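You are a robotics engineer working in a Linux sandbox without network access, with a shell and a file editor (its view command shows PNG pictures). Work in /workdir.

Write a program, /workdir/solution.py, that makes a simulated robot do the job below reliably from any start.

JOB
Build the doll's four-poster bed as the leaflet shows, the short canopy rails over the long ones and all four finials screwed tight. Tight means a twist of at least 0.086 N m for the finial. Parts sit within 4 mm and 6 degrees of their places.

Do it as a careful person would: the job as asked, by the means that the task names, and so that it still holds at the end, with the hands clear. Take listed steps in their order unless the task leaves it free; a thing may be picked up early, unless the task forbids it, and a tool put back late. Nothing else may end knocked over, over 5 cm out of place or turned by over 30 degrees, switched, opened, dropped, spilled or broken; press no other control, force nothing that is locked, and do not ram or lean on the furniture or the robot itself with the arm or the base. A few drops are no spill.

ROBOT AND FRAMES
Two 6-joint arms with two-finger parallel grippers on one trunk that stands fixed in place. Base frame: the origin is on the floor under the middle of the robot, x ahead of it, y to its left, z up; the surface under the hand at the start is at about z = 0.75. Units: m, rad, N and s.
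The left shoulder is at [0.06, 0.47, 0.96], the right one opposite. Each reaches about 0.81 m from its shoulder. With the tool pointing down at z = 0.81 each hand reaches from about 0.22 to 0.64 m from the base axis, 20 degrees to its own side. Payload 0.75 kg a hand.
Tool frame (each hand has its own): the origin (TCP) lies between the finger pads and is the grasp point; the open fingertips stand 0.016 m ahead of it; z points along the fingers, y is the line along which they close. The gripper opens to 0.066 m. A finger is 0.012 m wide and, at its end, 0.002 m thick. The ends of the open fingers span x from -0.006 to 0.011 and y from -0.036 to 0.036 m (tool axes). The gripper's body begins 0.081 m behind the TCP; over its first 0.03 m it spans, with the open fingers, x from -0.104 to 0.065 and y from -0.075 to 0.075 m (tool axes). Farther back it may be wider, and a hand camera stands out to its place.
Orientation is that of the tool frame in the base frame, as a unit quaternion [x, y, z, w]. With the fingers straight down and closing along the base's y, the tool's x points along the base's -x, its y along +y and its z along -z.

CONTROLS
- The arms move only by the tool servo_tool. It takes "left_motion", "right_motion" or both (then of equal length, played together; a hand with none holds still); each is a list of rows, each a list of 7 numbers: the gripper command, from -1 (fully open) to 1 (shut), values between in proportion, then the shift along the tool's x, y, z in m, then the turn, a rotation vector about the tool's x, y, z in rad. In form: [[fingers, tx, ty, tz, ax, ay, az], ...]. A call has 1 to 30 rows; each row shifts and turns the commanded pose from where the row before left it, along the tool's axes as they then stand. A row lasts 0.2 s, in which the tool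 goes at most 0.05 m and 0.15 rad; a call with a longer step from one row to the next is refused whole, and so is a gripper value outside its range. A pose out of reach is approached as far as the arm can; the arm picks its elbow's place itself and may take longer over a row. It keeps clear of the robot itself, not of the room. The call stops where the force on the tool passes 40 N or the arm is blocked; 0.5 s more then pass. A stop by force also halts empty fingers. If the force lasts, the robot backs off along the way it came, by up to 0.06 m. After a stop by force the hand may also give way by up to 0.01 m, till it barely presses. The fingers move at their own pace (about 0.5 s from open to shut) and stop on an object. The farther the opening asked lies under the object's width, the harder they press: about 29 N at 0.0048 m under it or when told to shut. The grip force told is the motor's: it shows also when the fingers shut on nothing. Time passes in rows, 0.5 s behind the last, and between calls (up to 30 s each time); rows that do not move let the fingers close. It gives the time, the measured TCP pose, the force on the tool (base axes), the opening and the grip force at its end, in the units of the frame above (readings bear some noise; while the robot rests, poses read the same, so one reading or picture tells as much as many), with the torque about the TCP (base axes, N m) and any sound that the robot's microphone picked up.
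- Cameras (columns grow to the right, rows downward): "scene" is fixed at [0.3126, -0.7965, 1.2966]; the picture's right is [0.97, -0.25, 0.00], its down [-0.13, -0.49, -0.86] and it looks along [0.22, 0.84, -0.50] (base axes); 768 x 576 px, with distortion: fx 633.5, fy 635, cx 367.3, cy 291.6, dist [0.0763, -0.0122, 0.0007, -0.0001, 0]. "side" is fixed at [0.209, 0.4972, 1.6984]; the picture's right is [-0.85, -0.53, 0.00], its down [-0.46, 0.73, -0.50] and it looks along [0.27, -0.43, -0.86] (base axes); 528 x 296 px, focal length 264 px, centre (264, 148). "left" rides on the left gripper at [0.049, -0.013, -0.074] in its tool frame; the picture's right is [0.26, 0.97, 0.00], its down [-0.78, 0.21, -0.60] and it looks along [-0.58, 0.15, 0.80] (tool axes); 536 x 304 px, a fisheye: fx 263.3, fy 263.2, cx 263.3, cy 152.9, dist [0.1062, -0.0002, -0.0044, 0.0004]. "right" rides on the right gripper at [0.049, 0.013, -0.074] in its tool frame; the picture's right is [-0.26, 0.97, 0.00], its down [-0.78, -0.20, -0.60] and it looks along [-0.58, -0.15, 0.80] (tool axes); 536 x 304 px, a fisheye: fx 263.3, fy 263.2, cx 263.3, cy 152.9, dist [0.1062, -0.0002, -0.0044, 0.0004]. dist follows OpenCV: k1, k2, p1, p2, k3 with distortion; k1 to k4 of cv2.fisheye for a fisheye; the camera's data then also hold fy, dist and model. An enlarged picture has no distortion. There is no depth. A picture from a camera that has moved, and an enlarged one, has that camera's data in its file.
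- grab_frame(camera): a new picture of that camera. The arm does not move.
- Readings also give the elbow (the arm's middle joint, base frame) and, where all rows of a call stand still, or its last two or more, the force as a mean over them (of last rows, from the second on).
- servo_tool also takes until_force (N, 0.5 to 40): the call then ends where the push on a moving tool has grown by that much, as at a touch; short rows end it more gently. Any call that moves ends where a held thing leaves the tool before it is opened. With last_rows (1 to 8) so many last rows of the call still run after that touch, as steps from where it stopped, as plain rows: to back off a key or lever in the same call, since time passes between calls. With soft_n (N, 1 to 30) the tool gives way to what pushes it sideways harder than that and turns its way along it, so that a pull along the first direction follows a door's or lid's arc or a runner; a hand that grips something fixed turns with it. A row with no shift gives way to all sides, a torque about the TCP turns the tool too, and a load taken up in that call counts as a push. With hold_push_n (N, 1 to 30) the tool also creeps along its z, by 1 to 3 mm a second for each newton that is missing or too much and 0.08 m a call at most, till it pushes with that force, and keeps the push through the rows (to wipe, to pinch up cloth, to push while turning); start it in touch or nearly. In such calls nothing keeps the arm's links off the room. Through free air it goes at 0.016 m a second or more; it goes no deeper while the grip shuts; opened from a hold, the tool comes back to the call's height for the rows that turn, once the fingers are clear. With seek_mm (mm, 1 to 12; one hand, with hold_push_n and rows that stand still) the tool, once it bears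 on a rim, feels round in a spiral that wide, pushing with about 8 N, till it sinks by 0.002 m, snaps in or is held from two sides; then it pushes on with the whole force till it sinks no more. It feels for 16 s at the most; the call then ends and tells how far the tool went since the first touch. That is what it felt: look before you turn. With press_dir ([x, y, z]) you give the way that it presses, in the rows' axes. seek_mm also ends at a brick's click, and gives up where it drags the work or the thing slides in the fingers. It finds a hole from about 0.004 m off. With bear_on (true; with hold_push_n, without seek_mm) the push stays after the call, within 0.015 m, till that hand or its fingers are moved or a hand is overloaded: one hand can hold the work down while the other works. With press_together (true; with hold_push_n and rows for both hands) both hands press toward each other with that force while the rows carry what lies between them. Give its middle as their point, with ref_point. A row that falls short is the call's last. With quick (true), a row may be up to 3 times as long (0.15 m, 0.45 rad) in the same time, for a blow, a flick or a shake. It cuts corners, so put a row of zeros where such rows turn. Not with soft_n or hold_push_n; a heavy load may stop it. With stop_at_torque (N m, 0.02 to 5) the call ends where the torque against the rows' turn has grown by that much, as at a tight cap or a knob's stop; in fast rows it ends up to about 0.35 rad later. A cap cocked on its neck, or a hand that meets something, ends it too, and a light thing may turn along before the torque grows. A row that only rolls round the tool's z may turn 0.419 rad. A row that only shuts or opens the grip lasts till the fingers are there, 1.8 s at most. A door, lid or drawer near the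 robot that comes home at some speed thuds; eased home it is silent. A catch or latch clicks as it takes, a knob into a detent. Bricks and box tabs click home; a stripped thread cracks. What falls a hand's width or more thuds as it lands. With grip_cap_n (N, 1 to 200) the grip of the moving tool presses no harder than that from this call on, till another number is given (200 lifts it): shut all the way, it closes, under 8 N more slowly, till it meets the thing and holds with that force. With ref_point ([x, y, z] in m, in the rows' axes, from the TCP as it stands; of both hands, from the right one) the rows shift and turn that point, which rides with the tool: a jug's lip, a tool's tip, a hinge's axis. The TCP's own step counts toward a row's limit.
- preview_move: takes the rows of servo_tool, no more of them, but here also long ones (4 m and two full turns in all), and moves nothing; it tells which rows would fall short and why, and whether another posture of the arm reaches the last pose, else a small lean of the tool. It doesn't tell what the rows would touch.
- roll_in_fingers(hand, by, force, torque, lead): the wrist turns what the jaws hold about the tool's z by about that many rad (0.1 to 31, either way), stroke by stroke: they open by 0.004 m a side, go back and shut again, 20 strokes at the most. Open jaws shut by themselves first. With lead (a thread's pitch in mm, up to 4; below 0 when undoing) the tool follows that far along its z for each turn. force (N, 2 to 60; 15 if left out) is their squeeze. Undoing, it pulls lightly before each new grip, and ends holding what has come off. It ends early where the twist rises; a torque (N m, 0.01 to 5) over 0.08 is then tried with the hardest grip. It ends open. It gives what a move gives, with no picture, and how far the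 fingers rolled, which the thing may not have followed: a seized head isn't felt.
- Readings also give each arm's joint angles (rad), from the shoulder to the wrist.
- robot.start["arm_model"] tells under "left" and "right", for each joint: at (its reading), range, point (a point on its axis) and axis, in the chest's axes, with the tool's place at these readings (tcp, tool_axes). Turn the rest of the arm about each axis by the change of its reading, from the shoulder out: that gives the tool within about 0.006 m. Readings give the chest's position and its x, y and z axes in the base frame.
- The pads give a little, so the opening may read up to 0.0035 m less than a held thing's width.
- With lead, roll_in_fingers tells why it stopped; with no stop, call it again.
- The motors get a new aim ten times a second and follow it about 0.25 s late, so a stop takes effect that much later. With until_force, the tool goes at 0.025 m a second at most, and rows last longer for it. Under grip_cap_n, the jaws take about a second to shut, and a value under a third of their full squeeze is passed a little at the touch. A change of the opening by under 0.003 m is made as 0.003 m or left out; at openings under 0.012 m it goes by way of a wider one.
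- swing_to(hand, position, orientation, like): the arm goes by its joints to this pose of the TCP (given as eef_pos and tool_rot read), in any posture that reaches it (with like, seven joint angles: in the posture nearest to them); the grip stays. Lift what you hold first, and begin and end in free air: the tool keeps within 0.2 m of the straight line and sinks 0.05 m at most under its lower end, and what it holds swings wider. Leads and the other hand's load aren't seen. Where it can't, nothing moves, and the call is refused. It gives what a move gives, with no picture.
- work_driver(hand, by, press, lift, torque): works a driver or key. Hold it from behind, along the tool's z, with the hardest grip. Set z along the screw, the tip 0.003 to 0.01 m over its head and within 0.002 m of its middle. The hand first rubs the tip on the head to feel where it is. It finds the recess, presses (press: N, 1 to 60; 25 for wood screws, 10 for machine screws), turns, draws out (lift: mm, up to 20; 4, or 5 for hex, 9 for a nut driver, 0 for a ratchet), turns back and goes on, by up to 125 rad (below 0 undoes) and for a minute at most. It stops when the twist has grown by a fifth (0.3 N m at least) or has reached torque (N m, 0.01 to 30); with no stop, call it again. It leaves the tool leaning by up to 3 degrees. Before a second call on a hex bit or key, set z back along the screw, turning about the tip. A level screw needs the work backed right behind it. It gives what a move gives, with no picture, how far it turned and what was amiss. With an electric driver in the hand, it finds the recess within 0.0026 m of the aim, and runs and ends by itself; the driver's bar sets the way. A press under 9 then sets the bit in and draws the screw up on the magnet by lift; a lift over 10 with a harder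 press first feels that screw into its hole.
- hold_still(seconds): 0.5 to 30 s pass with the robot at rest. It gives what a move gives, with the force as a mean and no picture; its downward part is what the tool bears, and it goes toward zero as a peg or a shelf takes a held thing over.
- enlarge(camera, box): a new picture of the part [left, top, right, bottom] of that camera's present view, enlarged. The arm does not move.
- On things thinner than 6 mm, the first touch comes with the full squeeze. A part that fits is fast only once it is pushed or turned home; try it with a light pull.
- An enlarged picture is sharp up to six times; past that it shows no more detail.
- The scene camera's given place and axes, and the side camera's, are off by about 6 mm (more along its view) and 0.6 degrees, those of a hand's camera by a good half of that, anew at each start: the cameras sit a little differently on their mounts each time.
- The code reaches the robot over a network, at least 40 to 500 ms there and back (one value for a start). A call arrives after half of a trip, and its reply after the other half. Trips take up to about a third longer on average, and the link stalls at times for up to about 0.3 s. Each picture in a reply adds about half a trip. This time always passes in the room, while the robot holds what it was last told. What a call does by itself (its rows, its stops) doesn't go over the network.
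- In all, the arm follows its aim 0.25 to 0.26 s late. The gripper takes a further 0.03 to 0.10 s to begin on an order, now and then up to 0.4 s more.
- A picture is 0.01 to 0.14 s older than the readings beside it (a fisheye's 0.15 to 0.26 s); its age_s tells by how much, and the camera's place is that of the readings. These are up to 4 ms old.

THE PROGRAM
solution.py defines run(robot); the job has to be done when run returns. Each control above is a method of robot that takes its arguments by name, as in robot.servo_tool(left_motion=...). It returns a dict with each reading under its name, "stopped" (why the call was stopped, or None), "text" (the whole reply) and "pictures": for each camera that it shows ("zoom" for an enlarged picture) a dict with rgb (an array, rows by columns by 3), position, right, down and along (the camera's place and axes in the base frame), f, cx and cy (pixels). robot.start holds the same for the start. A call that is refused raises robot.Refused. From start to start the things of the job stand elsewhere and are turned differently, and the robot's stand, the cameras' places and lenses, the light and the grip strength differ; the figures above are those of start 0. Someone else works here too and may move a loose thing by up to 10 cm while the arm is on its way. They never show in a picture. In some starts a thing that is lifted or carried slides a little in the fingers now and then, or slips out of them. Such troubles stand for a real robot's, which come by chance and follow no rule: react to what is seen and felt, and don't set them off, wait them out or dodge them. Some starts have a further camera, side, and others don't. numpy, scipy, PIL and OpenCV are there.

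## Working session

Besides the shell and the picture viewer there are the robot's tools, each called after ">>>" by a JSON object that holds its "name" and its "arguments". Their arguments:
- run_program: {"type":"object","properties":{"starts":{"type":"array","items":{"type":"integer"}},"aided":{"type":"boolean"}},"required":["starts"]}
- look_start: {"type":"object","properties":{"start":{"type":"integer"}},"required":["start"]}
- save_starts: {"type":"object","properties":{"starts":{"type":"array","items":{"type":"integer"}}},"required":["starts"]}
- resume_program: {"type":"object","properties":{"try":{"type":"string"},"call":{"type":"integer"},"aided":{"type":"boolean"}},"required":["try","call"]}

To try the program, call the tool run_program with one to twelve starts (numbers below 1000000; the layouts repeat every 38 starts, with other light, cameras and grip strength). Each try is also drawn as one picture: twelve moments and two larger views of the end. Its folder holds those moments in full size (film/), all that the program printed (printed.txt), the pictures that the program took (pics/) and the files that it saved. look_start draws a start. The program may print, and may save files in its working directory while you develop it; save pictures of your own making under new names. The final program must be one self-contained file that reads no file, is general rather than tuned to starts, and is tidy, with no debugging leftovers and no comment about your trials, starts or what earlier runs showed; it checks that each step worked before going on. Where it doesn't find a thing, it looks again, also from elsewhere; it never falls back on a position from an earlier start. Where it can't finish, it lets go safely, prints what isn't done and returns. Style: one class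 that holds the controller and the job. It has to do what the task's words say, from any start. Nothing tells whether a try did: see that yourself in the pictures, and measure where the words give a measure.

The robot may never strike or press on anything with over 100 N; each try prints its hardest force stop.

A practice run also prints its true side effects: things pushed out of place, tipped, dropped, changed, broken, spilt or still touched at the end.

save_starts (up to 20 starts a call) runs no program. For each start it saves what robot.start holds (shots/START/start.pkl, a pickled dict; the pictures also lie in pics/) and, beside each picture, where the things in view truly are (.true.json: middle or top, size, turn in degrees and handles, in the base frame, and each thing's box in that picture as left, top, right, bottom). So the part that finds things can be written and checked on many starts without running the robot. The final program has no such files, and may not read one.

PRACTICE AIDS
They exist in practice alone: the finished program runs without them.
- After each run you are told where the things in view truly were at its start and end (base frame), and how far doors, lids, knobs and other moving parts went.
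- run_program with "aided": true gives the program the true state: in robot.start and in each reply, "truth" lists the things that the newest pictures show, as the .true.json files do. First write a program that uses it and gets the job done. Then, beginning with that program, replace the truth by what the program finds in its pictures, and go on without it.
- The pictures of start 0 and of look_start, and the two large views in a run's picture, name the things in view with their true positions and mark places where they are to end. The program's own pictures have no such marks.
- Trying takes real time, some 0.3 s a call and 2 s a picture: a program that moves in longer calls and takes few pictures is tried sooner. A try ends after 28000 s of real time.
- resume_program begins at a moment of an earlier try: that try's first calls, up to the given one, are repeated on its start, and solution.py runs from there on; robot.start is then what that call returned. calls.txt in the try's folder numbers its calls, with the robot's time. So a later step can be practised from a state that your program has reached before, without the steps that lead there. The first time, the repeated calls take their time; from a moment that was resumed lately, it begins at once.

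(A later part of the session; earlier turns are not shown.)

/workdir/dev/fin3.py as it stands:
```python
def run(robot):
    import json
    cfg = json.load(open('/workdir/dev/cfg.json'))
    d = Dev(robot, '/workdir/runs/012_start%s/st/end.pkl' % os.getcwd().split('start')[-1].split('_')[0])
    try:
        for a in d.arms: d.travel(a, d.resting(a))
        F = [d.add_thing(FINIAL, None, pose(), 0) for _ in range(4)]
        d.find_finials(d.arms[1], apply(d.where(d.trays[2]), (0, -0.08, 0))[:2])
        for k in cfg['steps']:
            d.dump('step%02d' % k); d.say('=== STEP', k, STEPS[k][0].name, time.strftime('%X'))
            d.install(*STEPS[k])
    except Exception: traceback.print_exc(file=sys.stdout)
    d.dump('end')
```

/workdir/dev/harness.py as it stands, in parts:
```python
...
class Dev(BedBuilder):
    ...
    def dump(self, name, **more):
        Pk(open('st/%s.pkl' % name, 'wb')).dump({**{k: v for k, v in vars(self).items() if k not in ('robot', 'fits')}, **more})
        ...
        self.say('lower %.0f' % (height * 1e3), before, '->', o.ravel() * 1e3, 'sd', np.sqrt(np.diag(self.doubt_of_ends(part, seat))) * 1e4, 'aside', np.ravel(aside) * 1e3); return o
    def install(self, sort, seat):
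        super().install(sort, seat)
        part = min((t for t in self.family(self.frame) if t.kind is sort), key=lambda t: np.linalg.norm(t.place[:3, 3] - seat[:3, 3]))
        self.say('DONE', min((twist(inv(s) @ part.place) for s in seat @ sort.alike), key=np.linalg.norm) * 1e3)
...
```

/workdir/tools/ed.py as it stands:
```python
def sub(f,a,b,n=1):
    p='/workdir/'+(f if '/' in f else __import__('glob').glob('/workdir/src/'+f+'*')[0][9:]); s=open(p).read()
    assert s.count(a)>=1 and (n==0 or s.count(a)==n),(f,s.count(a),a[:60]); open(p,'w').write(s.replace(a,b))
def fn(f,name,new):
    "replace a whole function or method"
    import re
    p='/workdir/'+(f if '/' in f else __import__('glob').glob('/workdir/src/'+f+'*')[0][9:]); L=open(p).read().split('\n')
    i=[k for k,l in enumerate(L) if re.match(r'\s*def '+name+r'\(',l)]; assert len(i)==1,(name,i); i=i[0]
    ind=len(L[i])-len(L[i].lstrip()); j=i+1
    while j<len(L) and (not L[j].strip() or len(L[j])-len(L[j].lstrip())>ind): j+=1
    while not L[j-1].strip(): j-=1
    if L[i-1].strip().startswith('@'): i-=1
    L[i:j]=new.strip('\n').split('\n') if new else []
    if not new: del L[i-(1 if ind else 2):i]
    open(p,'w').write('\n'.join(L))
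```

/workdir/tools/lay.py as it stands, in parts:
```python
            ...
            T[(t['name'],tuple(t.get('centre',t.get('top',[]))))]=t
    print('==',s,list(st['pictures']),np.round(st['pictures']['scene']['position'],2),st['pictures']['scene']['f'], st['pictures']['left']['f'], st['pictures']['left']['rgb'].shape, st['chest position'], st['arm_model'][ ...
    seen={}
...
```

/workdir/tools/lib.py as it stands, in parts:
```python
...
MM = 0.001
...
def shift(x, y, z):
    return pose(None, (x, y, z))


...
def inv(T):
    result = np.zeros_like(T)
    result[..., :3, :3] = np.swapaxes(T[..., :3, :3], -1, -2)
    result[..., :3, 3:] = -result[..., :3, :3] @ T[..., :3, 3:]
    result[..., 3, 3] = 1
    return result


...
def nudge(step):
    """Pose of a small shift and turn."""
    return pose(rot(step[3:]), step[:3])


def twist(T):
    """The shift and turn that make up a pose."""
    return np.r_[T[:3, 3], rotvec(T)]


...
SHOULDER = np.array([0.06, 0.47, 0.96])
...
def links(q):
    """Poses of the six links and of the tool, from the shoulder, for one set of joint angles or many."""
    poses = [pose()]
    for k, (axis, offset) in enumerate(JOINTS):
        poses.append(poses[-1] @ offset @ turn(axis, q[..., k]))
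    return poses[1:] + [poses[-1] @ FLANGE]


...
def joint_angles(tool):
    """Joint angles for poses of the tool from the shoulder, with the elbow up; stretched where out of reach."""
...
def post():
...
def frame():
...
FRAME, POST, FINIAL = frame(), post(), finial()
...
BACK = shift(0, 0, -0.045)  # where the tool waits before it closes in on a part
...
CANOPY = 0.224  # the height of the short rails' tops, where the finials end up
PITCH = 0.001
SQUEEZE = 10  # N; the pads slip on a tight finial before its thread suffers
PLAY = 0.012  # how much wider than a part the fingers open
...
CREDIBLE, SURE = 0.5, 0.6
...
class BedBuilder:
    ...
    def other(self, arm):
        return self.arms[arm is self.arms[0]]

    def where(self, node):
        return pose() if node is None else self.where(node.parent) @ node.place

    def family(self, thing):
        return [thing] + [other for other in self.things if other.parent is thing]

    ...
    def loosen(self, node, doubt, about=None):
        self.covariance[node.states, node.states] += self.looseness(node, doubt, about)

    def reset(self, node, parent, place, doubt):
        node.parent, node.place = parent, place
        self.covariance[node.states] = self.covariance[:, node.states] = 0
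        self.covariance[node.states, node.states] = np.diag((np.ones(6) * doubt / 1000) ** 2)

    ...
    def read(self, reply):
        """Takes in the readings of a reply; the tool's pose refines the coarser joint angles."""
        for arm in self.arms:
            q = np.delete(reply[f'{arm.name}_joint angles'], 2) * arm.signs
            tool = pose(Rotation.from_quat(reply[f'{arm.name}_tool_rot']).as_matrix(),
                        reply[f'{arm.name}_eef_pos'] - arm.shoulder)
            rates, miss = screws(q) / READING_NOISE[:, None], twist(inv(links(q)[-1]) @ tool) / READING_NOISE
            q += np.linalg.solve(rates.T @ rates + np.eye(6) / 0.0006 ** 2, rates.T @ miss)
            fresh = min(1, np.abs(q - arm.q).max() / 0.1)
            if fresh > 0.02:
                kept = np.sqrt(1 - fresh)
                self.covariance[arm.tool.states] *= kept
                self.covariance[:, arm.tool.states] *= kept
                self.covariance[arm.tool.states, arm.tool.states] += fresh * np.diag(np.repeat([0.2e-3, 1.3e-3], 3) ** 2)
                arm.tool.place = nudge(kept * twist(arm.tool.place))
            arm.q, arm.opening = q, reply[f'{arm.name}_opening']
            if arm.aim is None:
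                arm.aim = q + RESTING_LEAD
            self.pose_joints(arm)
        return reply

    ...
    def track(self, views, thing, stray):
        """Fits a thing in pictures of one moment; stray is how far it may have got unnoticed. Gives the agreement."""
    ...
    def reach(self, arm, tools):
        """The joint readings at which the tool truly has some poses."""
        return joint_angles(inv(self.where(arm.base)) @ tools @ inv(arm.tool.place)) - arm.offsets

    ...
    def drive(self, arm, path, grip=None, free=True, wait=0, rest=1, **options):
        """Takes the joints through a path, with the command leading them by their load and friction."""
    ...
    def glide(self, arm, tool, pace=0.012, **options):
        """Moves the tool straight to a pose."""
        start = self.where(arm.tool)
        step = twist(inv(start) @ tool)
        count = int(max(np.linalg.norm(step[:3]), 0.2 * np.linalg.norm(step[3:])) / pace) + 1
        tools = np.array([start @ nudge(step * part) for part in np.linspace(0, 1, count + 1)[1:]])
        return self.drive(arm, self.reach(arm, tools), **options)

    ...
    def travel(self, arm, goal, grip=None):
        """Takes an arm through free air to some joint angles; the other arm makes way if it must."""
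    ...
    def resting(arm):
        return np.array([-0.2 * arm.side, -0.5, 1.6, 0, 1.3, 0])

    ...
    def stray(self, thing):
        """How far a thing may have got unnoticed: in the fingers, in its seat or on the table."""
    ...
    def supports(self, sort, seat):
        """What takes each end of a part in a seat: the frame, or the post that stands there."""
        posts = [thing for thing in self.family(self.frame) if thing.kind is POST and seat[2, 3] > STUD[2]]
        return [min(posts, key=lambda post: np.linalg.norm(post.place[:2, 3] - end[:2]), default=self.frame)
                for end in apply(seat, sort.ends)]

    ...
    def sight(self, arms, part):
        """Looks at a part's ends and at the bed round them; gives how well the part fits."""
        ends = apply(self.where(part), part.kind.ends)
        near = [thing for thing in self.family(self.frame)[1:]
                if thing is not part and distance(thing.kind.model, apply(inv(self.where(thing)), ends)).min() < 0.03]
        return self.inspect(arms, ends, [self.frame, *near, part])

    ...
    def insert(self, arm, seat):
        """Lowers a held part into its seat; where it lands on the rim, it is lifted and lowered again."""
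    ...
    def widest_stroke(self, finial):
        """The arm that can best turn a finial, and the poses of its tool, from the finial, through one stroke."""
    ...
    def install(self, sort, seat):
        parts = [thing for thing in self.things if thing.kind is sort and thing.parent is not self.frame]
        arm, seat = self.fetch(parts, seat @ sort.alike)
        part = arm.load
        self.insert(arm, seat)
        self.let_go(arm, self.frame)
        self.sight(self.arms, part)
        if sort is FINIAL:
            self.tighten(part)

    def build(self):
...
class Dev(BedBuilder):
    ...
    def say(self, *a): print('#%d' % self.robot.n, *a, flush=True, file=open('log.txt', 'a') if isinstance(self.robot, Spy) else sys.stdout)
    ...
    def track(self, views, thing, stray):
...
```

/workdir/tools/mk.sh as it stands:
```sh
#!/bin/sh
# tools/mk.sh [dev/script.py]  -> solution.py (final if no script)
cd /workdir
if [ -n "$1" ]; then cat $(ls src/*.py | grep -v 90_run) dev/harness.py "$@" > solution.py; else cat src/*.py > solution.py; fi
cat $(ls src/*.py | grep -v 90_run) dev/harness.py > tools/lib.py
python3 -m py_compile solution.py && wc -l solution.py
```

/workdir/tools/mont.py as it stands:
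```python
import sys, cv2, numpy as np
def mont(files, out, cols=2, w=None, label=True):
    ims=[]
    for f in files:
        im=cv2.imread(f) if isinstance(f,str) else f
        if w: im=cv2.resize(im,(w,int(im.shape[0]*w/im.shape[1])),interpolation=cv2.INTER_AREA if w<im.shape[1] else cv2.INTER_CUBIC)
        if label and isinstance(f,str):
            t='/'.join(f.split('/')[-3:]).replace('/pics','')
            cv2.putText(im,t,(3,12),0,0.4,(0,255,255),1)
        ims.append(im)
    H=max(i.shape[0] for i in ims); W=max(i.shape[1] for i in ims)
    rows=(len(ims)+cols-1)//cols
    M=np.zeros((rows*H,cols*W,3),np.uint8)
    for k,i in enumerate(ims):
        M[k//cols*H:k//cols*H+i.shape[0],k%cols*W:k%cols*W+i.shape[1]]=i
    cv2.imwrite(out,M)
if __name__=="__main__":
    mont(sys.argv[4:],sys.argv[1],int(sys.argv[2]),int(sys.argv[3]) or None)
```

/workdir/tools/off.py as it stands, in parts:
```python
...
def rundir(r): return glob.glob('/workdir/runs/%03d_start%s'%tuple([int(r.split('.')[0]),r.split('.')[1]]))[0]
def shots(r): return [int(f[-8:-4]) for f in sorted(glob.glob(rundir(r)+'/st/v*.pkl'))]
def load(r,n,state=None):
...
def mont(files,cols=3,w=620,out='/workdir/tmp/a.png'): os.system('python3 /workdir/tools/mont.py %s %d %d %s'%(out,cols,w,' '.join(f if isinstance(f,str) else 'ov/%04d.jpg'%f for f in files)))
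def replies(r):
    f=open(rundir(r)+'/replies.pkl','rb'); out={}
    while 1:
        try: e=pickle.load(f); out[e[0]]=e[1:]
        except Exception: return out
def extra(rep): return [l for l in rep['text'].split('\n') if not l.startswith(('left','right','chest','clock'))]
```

```bash
cd /workdir; cat runs/019_start0/printed.txt | tail; grep -v -E "trk |see " runs/019_start0/log.txt | cut -c1-220 | sed 's/  */ /g; s/(0.78, //; s/ gf [0-9.]*//' | tail -80
```

```text
    self.tighten(part)
    ~~~~~~~~~~~~^^^^^^
  File "solution.py", line 1708, in tighten
    self.drive(arm, q[j:j + n], 0, free=False, rest=0); tell('full', False)
    ~~~~~~~~~~^^^^^^^^^^^^^^^^^^^^^^^^^^^^^^^^^^^^^^^^
  File "solution.py", line 1019, in drive
    reply = self.command(arm, aims + aims[-1:] * rest, grip, **options)
  File "solution.py", line 1007, in command
    raise RuntimeError(f'the {arm.name} arm fell short: {reply["stopped"] or "out of reach"}')
RuntimeError: the right arm fell short: stopped in row 3 (right hand): the held thing left the tool; the commanded pose is now the measured one
#13 === STEP 17 finial 08:19:47
#13 pick right 28 (0,-3,19 t15 w21)
#18 clasp right opening 20.0 of 21.0
#29 lower -3 [0. 0.7 3.5] -> [-0.4 -0.2 0.1] sd [2.1 3.1 1.7] aside [0.]
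#32 lower -3 [-0.4 -0.2 0.1] -> [-0.6 -0.1 0.1] sd [2.1 3.5 1.6] aside [0.]
#42 stroke right 45 0.0
#44 run tz -0.034 open 20.2 yaw -27 lag 3.8 [-94.0), (0.993, -38.0)]
#47 back tz 0.026 open 33.2 yaw -57 lag -6.0 [-94.0), (0.992, -37.0)]
#49 run tz -0.049 open 19.7 yaw -27 lag 9.8 [-94.0), (0.992, -7.0)]
#52 back tz 0.055 open 32.8 yaw -57 lag -1.6 [-94.0), (0.991, -6.0)]
#54 run tz -0.001 open 20.2 yaw -27 lag 2.3 [-94.0), (0.991, 33.0)]
#57 back tz 0.004 open 33.2 yaw -57 lag -3.7 [-94.0), (0.99, 34.0)]
#59 run tz -0.016 open 20.0 yaw -27 lag 9.1 [-94.0), (0.989, 80.0)]
#62 back tz -0.025 open 33.0 yaw -57 lag -5.1 [-94.0), (0.989, 80.0)]
#64 run tz -0.008 open 20.4 yaw -27 lag 1.1 [-94.0), (0.989, 119.0)]
#67 back tz 0.021 open 33.5 yaw -57 lag -3.6 [-94.0), (0.988, 119.0)]
#68 grip tz 0.007 open 19.9 yaw -57 lag -3.3 [-94.0), (0.988, 119.0)]
#69 full tz -0.037 open 19.9 yaw -102 lag 10.4 [-94.0), (0.988, 75.0)]
#70 full tz -0.023 open 19.9 yaw -147 lag 5.7 [-94.0), (0.988, 29.0)]
#71 full tz -0.005 open 19.9 yaw 168 lag 7.8 [-94.0), (0.988, -16.0)]
#72 full tz -0.035 open 19.9 yaw 123 lag 9.2 [-94.0), (0.988, -61.0)]
#73 full tz -0.030 open 19.9 yaw 78 lag 6.7 [-94.0), (0.988, -106.0)]
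#74 full tz -0.039 open 19.9 yaw 33 lag 3.2 [-94.0), (0.988, -151.0)]
#75 full tz -0.036 open 19.9 yaw -12 lag 0.8 [-94.0), (0.988, 164.0)]
#76 full tz -0.034 open 19.9 yaw -27 lag 2.1 [-94.0), (0.987, 149.0)]
#79 back tz 0.018 open 32.9 yaw -57 lag -5.0 [-94.0), (0.988, 149.0)]
#80 grip tz 0.027 open 19.3 yaw -57 lag -5.9 [-94.0), (0.988, 149.0)]
#81 full tz -0.026 open 19.3 yaw -79 lag 9.4 [-94.0), (0.988, 127.0)]
#82 full tz -0.060 open 19.3 yaw -102 lag 7.6 [-94.0), (0.987, 104.0)]
#83 full tz -0.047 open 19.3 yaw -124 lag 3.1 [-94.0), (0.987, 81.0)]
#84 full tz -0.040 open 19.3 yaw -147 lag 5.5 [-94.0), (0.987, 58.0)]
#85 full tz -0.016 open 19.3 yaw -169 lag 3.0 [-94.0), (0.987, 35.0)]
#86 full tz -0.045 open 19.3 yaw 168 lag 9.8 [-94.0), (0.987, 13.0)]
#87 full tz -0.059 open 19.3 yaw 146 lag 7.5 [-94.0), (0.987, -10.0)]
#88 full tz -0.029 open 19.3 yaw 123 lag 10.7 [-94.0), (0.987, -32.0)]
#89 full tz -0.069 open 19.2 yaw 101 lag 8.3 [-94.0), (0.987, -55.0)]
#90 full tz -0.224 open 19.2 yaw 79 lag 20.7 [-94.0), (0.988, -76.0)]
#91 full tz -0.272 open 19.9 yaw 56 lag 20.1 [-94.0), (0.987, -84.0)]
#92 full tz -0.132 open 19.5 yaw 34 lag 13.1 [-95.0), (0.988, -83.0)]
#93 full tz -0.303 open 19.7 yaw 12 lag 24.5 [-95.0), (0.988, -86.0)]
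#94 full tz -0.114 open 19.3 yaw -12 lag 9.2 [-95.0), (0.988, -85.0)]
#95 full tz -0.245 open 19.6 yaw -26 lag 20.4 [-95.0), (0.988, -86.0)]
#98 back tz -0.003 open 32.5 yaw -57 lag -5.1 [-95.0), (0.987, -84.0)]
#99 grip tz -0.058 open 19.3 yaw -58 lag 0.2 [-95.0), (0.987, -84.0)]
#100 full tz -0.234 open 19.7 yaw -79 lag 19.5 [-95.0), (0.987, -87.0)]
#101 full tz -0.077 open 19.3 yaw -102 lag 10.0 [-95.0), (0.987, -86.0)]
#102 full tz -0.247 open 19.7 yaw -124 lag 23.4 [-95.0), (0.987, -87.0)]
#103 full tz -0.132 open 19.5 yaw -147 lag 12.1 [-95.0), (0.987, -86.0)]
#104 full tz -0.321 open 19.7 yaw -168 lag 30.5 [-95.0), (0.987, -88.0)]
#105 full tz -0.068 open 19.5 yaw 168 lag 9.0 [-95.0), (0.987, -87.0)]
#106 full tz -0.271 open 19.7 yaw 146 lag 17.6 [-96.0), (0.988, -89.0)]
#107 full tz -0.116 open 19.6 yaw 124 lag 19.8 [-96.0), (0.987, -88.0)]
#108 full tz -0.321 open 19.6 yaw 102 lag 29.0 [-96.0), (0.987, -89.0)]
#109 full tz -0.190 open 18.9 yaw 78 lag 15.0 [-95.0), (0.988, -88.0)]
#110 TEXT stopped in row 3 (right hand): the held thing left the tool; the commanded pose is now the measured one
```

```bash
cd /workdir && tail -3 runs/017_start0/calls.txt | cut -c1-150; grep -c . runs/017_start0/calls.txt; cat > dev/fin5.py <<'EOF'
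def run(robot):
    self = Dev(robot, '/workdir/runs/017_start0/st/end.pkl')
    finial = [t for t in self.things if t.kind is FINIAL and t.parent is self.frame][0]
    arm, stroke = self.widest_stroke(finial)
    opening = FINIAL.widths[0] + PLAY
    tools = lambda: self.where(self.frame) @ shift(*finial.place[:3, 3]) @ stroke
    def tell(t, look=True):
        r = self.robot.last
        t = t + ' tz %.3f open %.1f yaw %.0f lag %.1f' % (np.array(r[arm.name + '_ft_torque']) @ links(arm.q)[-1][:3, 2], arm.opening * 1e3, np.degrees(np.arctan2(*self.where(arm.tool)[1::-1, 1])), (arm.aim - arm.q)[5] * 1e3)
        if look:
            self.loosen(self.frame, (2, 2, 0, 0, 0, 10)); self.loosen(finial, (0.5, 0.5, 0.2, 5, 5, 0)); self.sight([arm], finial)
        self.say(t, finial.place[:3, 3] * 1e3, [(t['centre'][2], t['yaw']) for t in self.robot.truth if t['name'] in ('finial', 'doll bed frame')])
    try:
        self.travel(arm, self.reach(arm, tools()[0] @ BACK), opening)
        self.sight([arm], finial)
        self.glide(arm, tools()[0], pace=0.008)
        self.say('stroke', arm.name, len(stroke), np.degrees(np.arccos(-stroke[0][2, 2])))
        for k in range(3):
            q = self.reach(arm, tools())[:28]
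            self.drive(arm, q[:1], 0, free=False, wait=1, rest=2, grip_cap_n=200); tell('grip', False)
            for j in range(1, len(q), 3):
                self.drive(arm, q[j:j + 3], 0, free=False, rest=0); tell('full', False)
            self.drive(arm, q[::-2], opening, wait=1, grip_cap_n=200)
            tell('  back')
        r = self.robot.roll_in_fingers(hand=arm.name, by=3.0, torque=0.13, lead=1.0); self.read(r); tell('roll')
    except Exception: traceback.print_exc(file=sys.stdout)
EOF
tools/mk.sh dev/fin5.py
```

```text
786 1532.0 s servo_tool
787 1532.2 s enlarge
788 1534.5 s servo_tool
788
1710 solution.py
```

>>> {"name": "resume_program", "arguments": {"try": "017_start0", "call": 788, "aided": true}}

```text
start 0: the program ran to its end; ended at 1551 s after 8 calls; force stops 0; side effects: dollbed finial0 is still touched; picture: runs/020_start0/film.png
truly, at the start (base frame, m): doll bed frame middle [0.512, 0.051, 0.78], turned -94.0 degrees; bed slat middle [0.326, 0.361, 0.771], turned -94.0 degrees; bed slat middle [0.384, 0.357, 0.771], turned -94.0 degrees; bed slat middle [0.442, 0.353, 0.771], turned -94.0 degrees; bed slat middle [0.5, 0.349, 0.771], turned -94.0 degrees; doll bed headboard middle [0.45, -0.21, 0.811], turned -90.0 degrees; doll bed footboard middle [0.45, -0.3, 0.793], turned -90.0 degrees; bedpost middle [0.585, -0.171, 0.853], turned -90.0 degrees; bedpost middle [0.585, -0.227, 0.853], turned -90.0 degrees; bedpost middle [0.585, -0.283, 0.853], turned -90.0 degrees; bedpost middle [0.585, -0.339, 0.853], turned -90.0 degrees; long canopy rail middle [0.305, 0.044, 0.77], turned -94.0 degrees; short canopy rail middle [0.556, 0.345, 0.77], turned -94.0 degrees; long canopy rail middle [0.356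, 0.04, 0.77], turned -94.0 degrees; short canopy rail middle [0.61, 0.341, 0.77], turned -94.0 degrees; finial middle [0.335, -0.171, 0.771], turned -90.0 degrees
truly, at the end (base frame, m): doll bed frame middle [0.514, 0.056, 0.78], turned -97.0 degrees; bed slat middle [0.51, 0.027, 0.805], turned 173.0 degrees; bed slat middle [0.525, 0.142, 0.805], turned -7.0 degrees; bed slat middle [0.517, 0.084, 0.805], turned -7.0 degrees; bed slat middle [0.503, -0.031, 0.805], turned -7.0 degrees; doll bed headboard middle [0.531, 0.19, 0.846], turned 83.0 degrees; doll bed footboard middle [0.497, -0.078, 0.827], turned -97.0 degrees; bedpost middle [0.416, -0.068, 0.888], turned -10.0 degrees; bedpost middle [0.574, -0.09, 0.888], turned -97.0 degrees; bedpost middle [0.448, 0.2, 0.888], turned -97.0 degrees; bedpost middle [0.607, 0.179, 0.888], turned -7.0 degrees; long canopy rail middle [0.428, 0.065, 0.962], turned -97.0 degrees; short canopy rail middle [0.525, 0.189, 0.971], turned -8.0 degrees; long canopy rail middle [0.59, 0.044, 0.962], turned -97.0 degrees; short canopy rail middle [0.493, -0.08, 0.972], turned 171.0 degrees; finial middle [0.413, -0.068, 0.987], turned 87.0 degrees
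  #8 STOPPED stopped in row 3 (right hand): the held thing left the tool; the commanded pose is now the measured one
Traceback (most recent call last):
  File "solution.py", line 1706, in run
    self.drive(arm, q[j:j + 3], 0, free=False, rest=0); tell('full', False)
    ~~~~~~~~~~^^^^^^^^^^^^^^^^^^^^^^^^^^^^^^^^^^^^^^^^
  File "solution.py", line 1019, in drive
    reply = self.command(arm, aims + aims[-1:] * rest, grip, **options)
  File "solution.py", line 1007, in command
    raise RuntimeError(f'the {arm.name} arm fell short: {reply["stopped"] or "out of reach"}')
RuntimeError: the right arm fell short: stopped in row 3 (right hand): the held thing left the tool; the commanded pose is now the measured one
```

```bash
cd /workdir; grep -v -E "trk |see " runs/020_start0/log.txt | cut -c1-260 | sed 's/  */ /g; s/(0.78, //; s/ gf [0-9.]*//' | tail -80
```

```text
#3 stroke right 45 0.0
#4 grip tz -0.041 open 19.6 yaw -57 lag 5.5 [135. -79.7 223.8] [-95.0), (0.987, 89.0)]
#5 full tz -0.313 open 19.5 yaw -79 lag 28.2 [135. -79.7 223.8] [-95.0), (0.987, 88.0)]
#6 full tz -0.166 open 18.6 yaw -102 lag 12.1 [135. -79.7 223.8] [-96.0), (0.987, 88.0)]
#7 full tz 0.040 open 15.8 yaw -125 lag 2.7 [135. -79.7 223.8] [-96.0), (0.987, 88.0)]
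#8 TEXT stopped in row 3 (right hand): the held thing left the tool; the commanded pose is now the measured one
```

```bash
cd /workdir && cat > tmp/t2.py <<'EOF'
import sys; sys.path.insert(0,'/workdir/tools')
from off import *
for r in ('17.0','19.0','20.0'):
  for n in shots(r):
    if n<40 and r!='20.0' or r=='17.0' and n not in (42,61,73,79,85,88,97,106,115,124,133): continue
    d,v=load(r,n); f=[t for t in d.things if t.kind is FINIAL and t.parent is d.frame][0]; d.say=lambda *a:0
    rail=d.nodes[20]; post=d.supports(FINIAL,f.place)[0]
    d.loosen(d.frame,(3,3,0,0,0,10)); d.loosen(f,(1,1,1,20,20,0)); d.loosen(rail,(2,2,1,5,5,5))
    qs=[d.track([v],t,d.stray(t)) for t in (d.frame,post,rail,f)]
    print(r,n,'finial z %.2f'%(f.place[2,3]*1e3),'over rail %.2f'%((inv(rail.place)@f.place)[2,3]*1e3-8),'tilt',f.place[:2,2]*1e3,post.place[:2,2]*1e3,np.array([q or 0 for q in qs])*10)
mont([rundir(r)+'/ov/%04d.jpg'%n for r,n in (('17.0',85),('17.0',133),('19.0',98),('20.0',2))],2,700)
EOF
python3 tmp/t2.py
```

```text
17.0 42 finial z 229.60 over rail 5.69 tilt [-2.7 -0.3] [-4.  10.6] [8.1 8.3 9.4 9.1]
17.0 61 finial z 227.03 over rail 2.96 tilt [-17.9 -30.5] [ 2.2 -0.1] [8.2 7.6 5.8 9.4]
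17.0 73 finial z 224.95 over rail 0.85 tilt [-27.7 -37.1] [-0.6 -0.5] [8.6 7.8 8.6 9.8]
17.0 79 finial z 223.98 over rail -0.10 tilt [-28.4 -41.3] [-0.6 -0.2] [8.2 8.  7.  9.8]
17.0 85 finial z 223.76 over rail -0.31 tilt [-27.1 -39.2] [-0.6 -0.3] [8.1 7.9 7.3 9.9]
17.0 88 finial z 223.85 over rail -0.28 tilt [-29.6 -40. ] [-0.1 -1.6] [8.4 8.1 8.1 9.8]
17.0 97 finial z 223.63 over rail -0.45 tilt [-28.7 -42.1] [ -5.9 -10.5] [8.3 8.7 7.2 9.7]
17.0 106 finial z 223.51 over rail -0.44 tilt [-29.4 -40.7] [-2.6 -6.3] [8.4 8.4 7.6 9.8]
17.0 115 finial z 223.41 over rail 0.26 tilt [-31.  -41.5] [-1.8 -5.9] [7.9 8.  7.8 9.7]
17.0 124 finial z 224.00 over rail 0.31 tilt [-26.4 -31.6] [ 2.1 -4.2] [8.  9.2 7.8 9.9]
17.0 133 finial z 223.61 over rail 0.35 tilt [-27.1 -31.6] [ 2.3 -3.5] [8.  8.8 8.9 9.8]
19.0 41 finial z 229.98 over rail 6.09 tilt [ 7.1 -6.9] [-0.4  3.5] [7.5 7.2 9.3 8.9]
19.0 47 finial z 228.89 over rail 5.02 tilt [  0.7 -15.6] [1.9 9.4] [8.3 7.8 9.1 8.7]
19.0 52 finial z 228.15 over rail 4.15 tilt [ -2.9 -16. ] [2.8 7.8] [8.5 8.6 9.5 9.6]
19.0 57 finial z 227.23 over rail 3.21 tilt [ -7.1 -22.3] [3.6 7. ] [8.6 7.4 9.3 8.9]
19.0 62 finial z 226.29 over rail 2.35 tilt [ -3.2 -21.2] [4.7 5.9] [8.1 5.6 9.3 8.7]
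19.0 67 finial z 225.45 over rail 1.46 tilt [ -7.4 -22.4] [5.1 5.2] [8.5 9.  9.  8.9]
19.0 79 finial z 224.48 over rail 0.48 tilt [ -4.1 -20.1] [6.9 5.3] [8.7 6.8 9.1 9.3]
19.0 98 finial z 224.03 over rail -0.28 tilt [ -0.6 -20.9] [6.4 4.4] [8.7 9.2 8.9 9.6]
20.0 2 finial z 223.55 over rail 0.74 tilt [-14.2 -28.5] [ 2.7 -3.5] [7.3 8.1 9.4 8.3]
```

View /workdir/tmp/a.png

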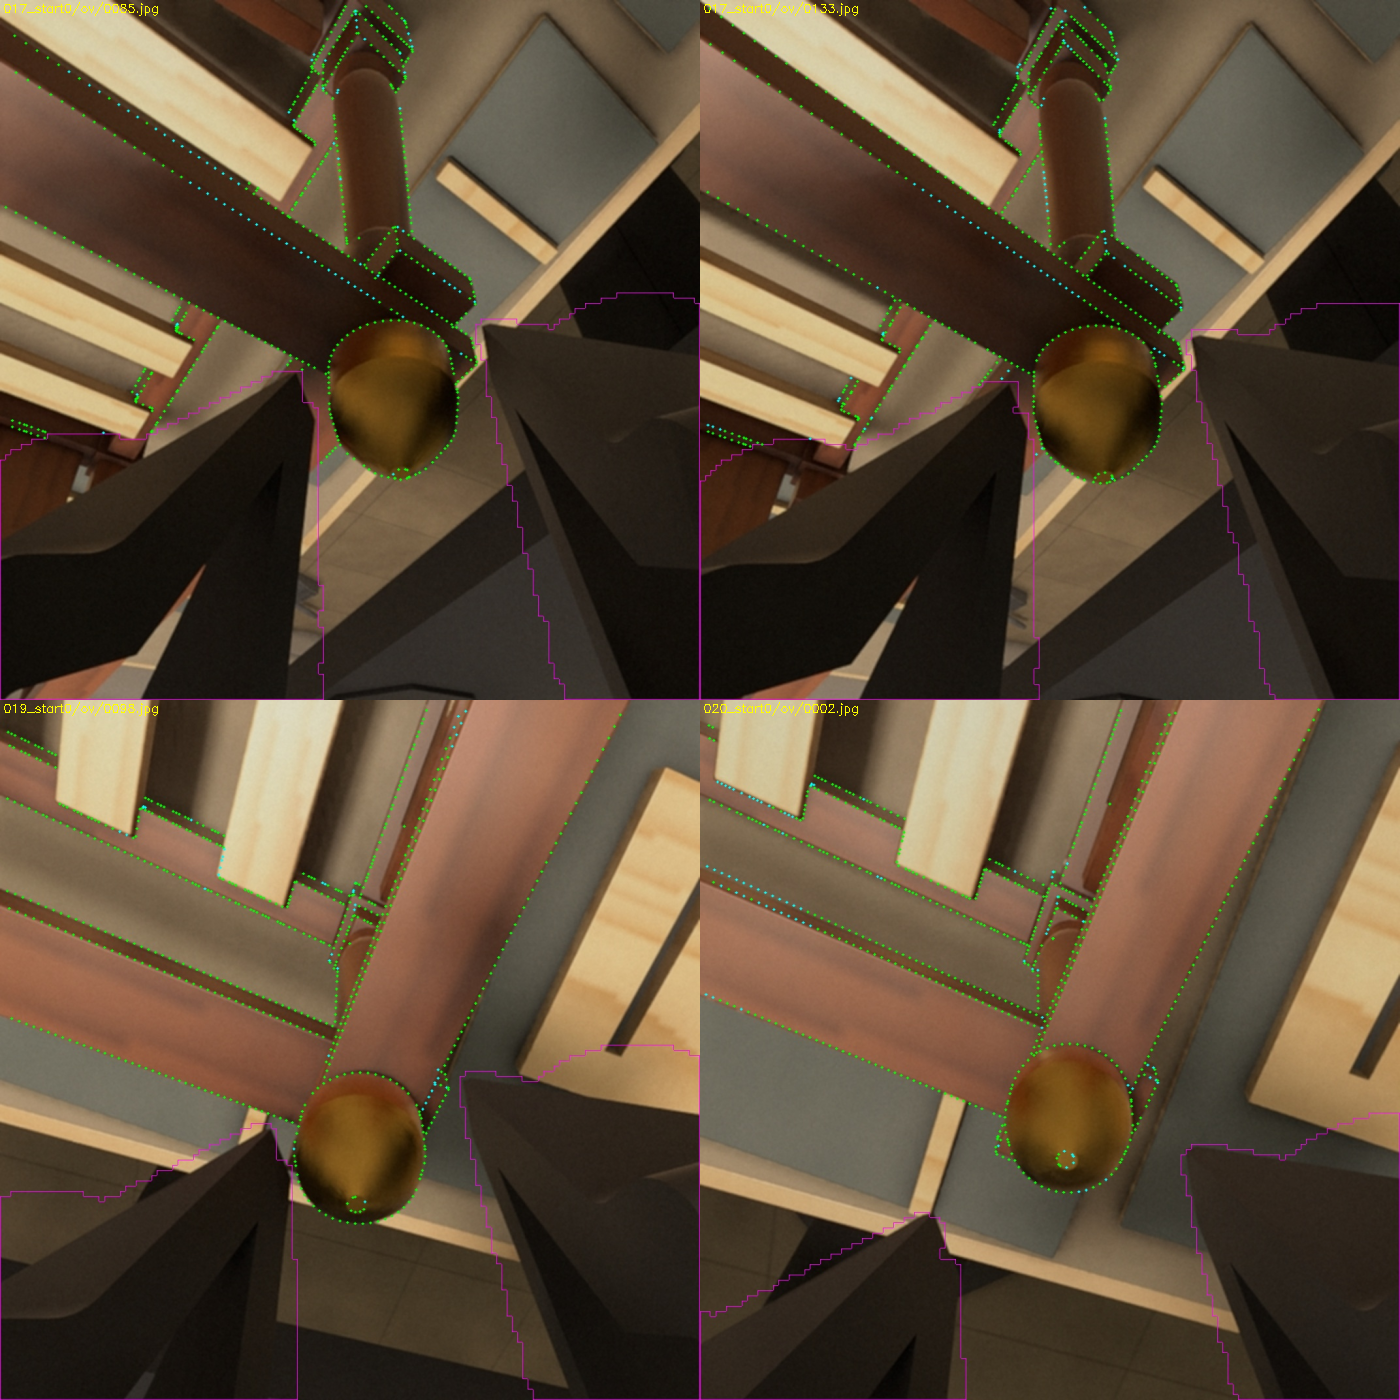

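```bash
cd /workdir && python3 - <<'EOF'
import sys; sys.path.insert(0,'tools')
from ed import *
fn('77','tighten','''
    def stroke(self, arm, finial, grips, squeeze, limits=(np.inf,)):
        """Turns a finial in one stage for each limit, till the twist passes it, and comes back open; gives the twists."""
        path, twists = self.reach(arm, self.where(self.frame) @ shift(*finial.place[:3, 3]) @ grips), []
        for stage, limit in zip(np.array_split(np.arange(len(path)), len(limits)), limits):
            reply = self.drive(arm, path[stage], 0, free=False, wait=not twists, rest=0, grip_cap_n=squeeze)
            twists.append(reply[f'{arm.name}_ft_torque'][2])
            if twists[-1] > limit or arm.opening < FINIAL.widths[0] - 3 * MM:
                break
        self.drive(arm, path[np.r_[stage[-1]:0:-2, 0]], FINIAL.widths[0] + PLAY, wait=1, grip_cap_n=200)
        x, y, z = finial.place[:3, 3]
        self.reset(finial, self.frame, shift(x, y, max(z - PITCH * stage[-1] / 48, CANOPY)), (1, 1, 0.3, 5, 5, 0))
        self.loosen(self.frame, np.multiply((0.05, 0.05, 0, 0, 0, 0.3), squeeze))
        if (self.sight([arm], finial) or 0) < CREDIBLE:
            raise RuntimeError('the finial does not show on its post')
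        return np.array(twists)

    def tighten(self, finial):
        """Runs a finial down in a light grip, then turns it in a firm one till it has twice held against the twist."""
        arm, grips = self.widest_stroke(finial)
        self.travel(self.other(arm), self.resting(self.other(arm)))
        start = self.where(self.frame) @ shift(*finial.place[:3, 3]) @ grips[0]
        self.travel(arm, self.reach(arm, start @ BACK), FINIAL.widths[0] + PLAY)
        self.sight([arm], finial)
        self.glide(arm, self.where(self.frame) @ shift(*finial.place[:3, 3]) @ grips[0], pace=0.008)
        short = grips[:9]
        limits = self.stroke(arm, finial, short, FIRM, [np.inf] * (len(short) // 2)) + 2 * TIGHT
        for _ in range(400 // len(grips)):
            left = int(48 * (finial.place[2, 3] - CANOPY) / PITCH)
            self.stroke(arm, finial, grips[:max(left, 0) + 10], LIGHT)
            if left + 10 < len(grips):
                break
        held = 0
        for _ in range(10):
            twists = self.stroke(arm, finial, short, FIRM, limits)
            held = held + 1 if twists[-1] > limits[len(twists) - 1] else 0
            if held == 2:
                break
        self.glide(arm, self.where(arm.tool) @ BACK)
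''')
sub('20',"SQUEEZE = 10  # N; the pads slip on a tight finial before its thread suffers","TIGHT = 0.086\nLIGHT, FIRM = 6, 25  # grips for turning a finial, in N")
sub('80',"""        if sort is FINIAL:
            self.tighten(part)
""","")
sub('dev/harness.py',"    def install(self","""    def drive(self, arm, *a, **k):
        r = super().drive(arm, *a, **k)
        if k.get('grip_cap_n', 200) < 200: self.felt.append('%.2f/%.2f/%.1f' % (r[arm.name + '_ft_torque'][2], -np.array(r[arm.name + '_ft_torque']) @ links(arm.q)[-1][:3, 2], arm.opening * 1e3))
        return r
    def stroke(self, arm, finial, grips, squeeze, *a):
        self.felt = []
        try: return super().stroke(arm, finial, grips, squeeze, *a)
        finally: self.say('stroke', arm.name[0], len(grips), 't%.0f' % np.degrees(np.arccos(-grips[0][2, 2])), 'N%d' % squeeze, *self.felt, finial.place[:3, 3] * 1e3, *['yaw %d' % t['yaw'] for t in self.robot.truth if t['name'] == 'finial' and np.linalg.norm(t['centre'] - self.where(finial)[:3, 3]) < 0.04], 'bed', self.frame.place[:2, 3] * 1e3)
    def install(self""")
sub('dev/fin3.py',"""    except""","""        d.dump('placed')
        for f in [t for t in d.family(d.frame) if t.kind is FINIAL]:
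            d.say('=== TIGHTEN', f.number, time.strftime('%X'))
            try: d.tighten(f)
            except RuntimeError: traceback.print_exc(file=sys.stdout); break
    except""")
EOF
echo '{"steps":[16,17,14,15]}' > dev/cfg.json; tools/mk.sh dev/fin3.py
```

```text
1722 solution.py
```

>>> {"name": "resume_program", "arguments": {"try": "012_start0", "call": 654, "aided": true}}

```text
start 0: the program ran to its end; ended at 1282 s after 83 calls; force stops 0; side effects: none; picture: runs/021_start0/film.png
truly, at the start (base frame, m): doll bed frame middle [0.512, 0.051, 0.78], turned -94.0 degrees; bed slat middle [0.326, 0.361, 0.771], turned -94.0 degrees; bed slat middle [0.384, 0.357, 0.771], turned -94.0 degrees; bed slat middle [0.442, 0.353, 0.771], turned -94.0 degrees; bed slat middle [0.5, 0.349, 0.771], turned -94.0 degrees; doll bed headboard middle [0.45, -0.21, 0.811], turned -90.0 degrees; doll bed footboard middle [0.45, -0.3, 0.793], turned -90.0 degrees; bedpost middle [0.585, -0.171, 0.853], turned -90.0 degrees; bedpost middle [0.585, -0.227, 0.853], turned -90.0 degrees; bedpost middle [0.585, -0.283, 0.853], turned -90.0 degrees; bedpost middle [0.585, -0.339, 0.853], turned -90.0 degrees; long canopy rail middle [0.305, 0.044, 0.77], turned -94.0 degrees; short canopy rail middle [0.556, 0.345, 0.77], turned -94.0 degrees; long canopy rail middle [0.356, 0.04, 0.77], turned -94.0 degrees; short canopy rail middle [0.61, 0.341, 0.77], turned -94.0 degrees; finial middle [0.335, -0.171, 0.771], turned -90.0 degrees
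truly, at the end (base frame, m): doll bed frame middle [0.517, 0.049, 0.78], turned -94.0 degrees; bed slat middle [0.515, 0.02, 0.805], turned 176.0 degrees; bed slat middle [0.524, 0.135, 0.805], turned -4.0 degrees; bed slat middle [0.519, 0.078, 0.805], turned -4.0 degrees; bed slat middle [0.511, -0.038, 0.805], turned -4.0 degrees; doll bed headboard middle [0.528, 0.183, 0.845], turned 86.0 degrees; doll bed footboard middle [0.507, -0.086, 0.827], turned -94.0 degrees; bedpost middle [0.428, -0.079, 0.887], turned -4.0 degrees; bedpost middle [0.587, -0.091, 0.887], turned -95.0 degrees; bedpost middle [0.448, 0.189, 0.888], turned -94.0 degrees; bedpost middle [0.607, 0.177, 0.888], turned -4.0 degrees; long canopy rail middle [0.438, 0.055, 0.962], turned -94.0 degrees; short canopy rail middle [0.527, 0.183, 0.97], turned -4.0 degrees; long canopy rail middle [0.598, 0.043, 0.962], turned -94.0 degrees; short canopy rail middle [0.508, -0.085, 0.97], turned 176.0 degrees; finial middle [0.587, -0.091, 0.993], turned 68.0 degrees
Traceback (most recent call last):
  File "solution.py", line 1715, in run
    d.install(*STEPS[k])
    ~~~~~~~~~^^^^^^^^^^^
  File "solution.py", line 1698, in install
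    super().install(sort, seat)
    ~~~~~~~~~~~~~~~^^^^^^^^^^^^
  File "solution.py", line 1591, in install
    arm, seat = self.fetch(parts, seat @ sort.alike)
                ~~~~~~~~~~^^^^^^^^^^^^^^^^^^^^^^^^^^
  File "solution.py", line 1426, in fetch
    self.pick(plan.arm, part, plan.given)
    ~~~~~~~~~^^^^^^^^^^^^^^^^^^^^^^^^^^^^
  File "solution.py", line 1681, in pick
    def pick(self, arm, part, n): self.say('pick', arm.name, part.number, desc(part.kind, n)); super().pick(arm, part, n)
                                                                                               ~~~~~~~~~~~~^^^^^^^^^^^^^^
  File "solution.py", line 1385, in pick
    self.travel(arm, start, WIDEST if self.clearance(arm, start, WIDEST) > 0.006 else width + PLAY)
    ~~~~~~~~~~~^^^^^^^^^^^^^^^^^^^^^^^^^^^^^^^^^^^^^^^^^^^^^^^^^^^^^^^^^^^^^^^^^^^^^^^^^^^^^^^^^^^^
  File "solution.py", line 1086, in travel
    self.follow(arm, stops, grip)
    ~~~~~~~~~~~^^^^^^^^^^^^^^^^^^
  File "solution.py", line 1092, in follow
    self.drive(arm, path[rows[1:]], grip)
    ~~~~~~~~~~^^^^^^^^^^^^^^^^^^^^^^^^^^^
  File "solution.py", line 1690, in drive
    r = super().drive(arm, *a, **k)
  File "solution.py", line 1020, in drive
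    reply = self.command(arm, aims + aims[-1:] * rest, grip, **options)
  File "solution.py", line 1008, in command
    raise RuntimeError(f'the {arm.name} arm fell short: {reply["stopped"] or "out of reach"}')
RuntimeError: the left arm fell short: out of reach
```

```bash
cd /workdir; grep -v -E "trk |see |REJ| N6 " runs/021_start0/log.txt | cut -c1-260 | sed 's/  */ /g' | tail -80
```

```text
#13 === STEP 16 finial 08:47:43
#13 pick right 28 (-2,8,15 t55 w21)
#18 clasp right opening 19.3 of 21.0
#23 LOST frame 9 q0.39 r23:23/0.39 h3 [0. 0. 0. 0. 0. 0.] 0.39 0.39 0.39
#26 LOST frame 9 q0.39 r26:17/0.39 h5 [ 0. -0. 0. 0. 0. 0.] 0.39 0.39 0.00 0.39 0.39
#30 lower -3 [0.6 0.7 6.7] -> [-0.1 -0.3 0.4] sd [1.5 1.7 1.1] aside [0.]
#33 lower -3 [-0.1 -0.3 0.4] -> [-0.7 -0.3 0.4] sd [1.4 1.8 1.1] aside [0.]
#38 DONE [ 0.4 0.5 0.5 5.3 -28.6 -2.4]
#38 === STEP 17 finial 08:48:51
#38 pick right 30 (-7,0,17 t45 w21)
#45 clasp right opening 19.3 of 21.0
#50 LOST short rail 20 q0.22 r50:19/0.22 h3 [0. 0. 0. 0. 0. 0.] 0.22 0.22 0.64
#60 lower -3 [ 0.3 -0.2 7.1] -> [ 2.1 1.9 -0.2] sd [3.5 3.9 5.5] aside [0.]
#63 lower -3 [ 2.1 1.9 -0.2] -> [ 0.8 1.3 -0.2] sd [3.5 3.6 5.5] aside [0.]
#68 DONE [ 0.2 -0.5 0.1 -0.6 -5.9 -6.8]
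#68 === STEP 14 finial 08:50:00
#68 pick right 31 (-10,0,9 t90 w21)
#73 clasp right opening 19.3 of 21.0
#80 pick left 31 (-8,0,15 t55 w21)
#83 TEXT left hand out of reach, approached as far as the arm can: row 17 (row 17: the arm can't take that pose from this posture; short by 0.019 m and 0.052 rad)
```

```bash
cd /workdir && cat > tmp/t2.py <<'EOF'
import sys; sys.path.insert(0,'/workdir/tools')
from off import *
np.set_printoptions(precision=2)
def show(r,n,name):
  R=replies(r); side=1 if name=='left' else -1; signs=np.array([-side, 1, 1, -side, 1, -side])
  m=max(k for k in R if k<n and R[k][0]=='servo_tool')
  q=np.delete(R[m][2][name+'_joint angles'],2)*signs; T=links(q)[-1]; print(q)
  for k,row in enumerate(R[n][1][name+'_motion']):
    T=T@nudge(np.array(row[1:])); 
    if k%2==0 or k==len(R[n][1][name+'_motion'])-1: print(k+1,joint_angles(T),T[:3,3]+SHOULDER*(1,side,1))
  print(np.delete(R[n][2][name+'_joint angles'],2)*signs, extra(R[n][2]))
show('21.0',83,'left')
st=pickle.load(open('/workdir/shots/0/start.pkl','rb')); print([j['range'] for j in st['arm_model']['left']['joints']] if 'joints' in st['arm_model']['left'] else st['arm_model']['left'])
EOF
python3 tmp/t2.py; grep -h "out of reach" runs/*/log.txt | cut -c1-250
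```

```text
[-0.9   0.56  0.8  -0.14  1.24 -1.47]
1 [-0.9   0.53  0.76 -0.15  1.3  -1.48] [ 0.41 -0.01  1.11]
3 [-0.88  0.46  0.66 -0.16  1.48 -1.51] [0.39 0.02 1.16]
5 [-0.85  0.4   0.53 -0.18  1.71 -1.54] [0.37 0.06 1.22]
7 [-0.83  0.36  0.39 -0.2   1.94 -1.57] [0.34 0.11 1.26]
9 [-0.82  0.33  0.2  -0.23  2.17 -1.62] [0.3  0.16 1.31]
11 [-0.89  0.01  0.58 -0.23  1.92 -1.64] [0.24 0.18 1.35]
13 [-0.96 -0.26  0.84 -0.23  1.74 -1.68] [0.19 0.21 1.38]
15 [-1.04 -0.52  1.08 -0.23  1.56 -1.72] [0.14 0.25 1.4 ]
17 [ 2.18 -0.73  1.33  2.55  2.44 -2.23] [0.09 0.3  1.41]
19 [ 2.05 -0.76  1.53  2.62  2.5  -2.3 ] [0.07 0.32 1.39]
21 [-1.51 -0.87  1.57  0.1   1.18 -2.06] [0.09 0.28 1.37]
23 [-1.09 -0.75  1.65 -0.36  1.15 -1.8 ] [0.12 0.22 1.32]
25 [-1.05 -0.63  1.73 -0.42  1.1  -1.8 ] [0.14 0.18 1.27]
27 [-1.02 -0.51  1.81 -0.49  1.05 -1.8 ] [0.16 0.14 1.21]
29 [-0.99 -0.39  1.89 -0.55  1.   -1.81] [0.18 0.12 1.15]
30 [-0.98 -0.33  1.93 -0.58  0.98 -1.81] [0.19 0.11 1.11]
[-0.69 -0.72  1.28 -0.59  1.5  -1.56] []
{'at': [0.88087, 0.16005, 0.0, 1.45683, 0.00262, 1.53816, 0.87982], 'range': [[-3.05433, 3.05433], [-1.81514, 1.22173], [0.0, 0.0], [0.03491, 3.10669], [-3.05433, 3.05433], [-1.8326, 2.19911], [-3.05433, 3.05433]], 'point': [[0.06, 0.47, -0.0481], [0.06, 0.47, 0.0], [0.06, 0.47, 0.0], [0.1278, 0.3878, 0.2867], [0.255, 0.2337, 0.2775], [0.3186, 0.1567, 0.2729], [0.3175, 0.1576, 0.1681]], 'axis': [[0.0, 0.0, -1.0], [0.7712, 0.6365, 0.0], [0.0, 0.0, 0.0], [0.7712, 0.6365, 0.0], [-0.6359, 0.7704, 0.0461], [0.7712, 0.6366, -0.0026], [0.0106, -0.0088, 0.9999]], 'slides': [False, False, False, False, False, False, False], 'tcp': [0.3166, 0.1584, 0.0731], 'tool_axes': [[-1.0, 0.0, 0.0098], [0.0001, 1.0, 0.0088], [-0.0098, 0.0088, -0.9999]]}
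#222 TEXT left hand out of reach, approached as far as the arm can: row 6 (row 6: the arm is stretched; short by 0.006 m and 0.017 rad)
#83 TEXT left hand out of reach, approached as far as the arm can: row 17 (row 17: the arm can't take that pose from this posture; short by 0.019 m and 0.052 rad)
```

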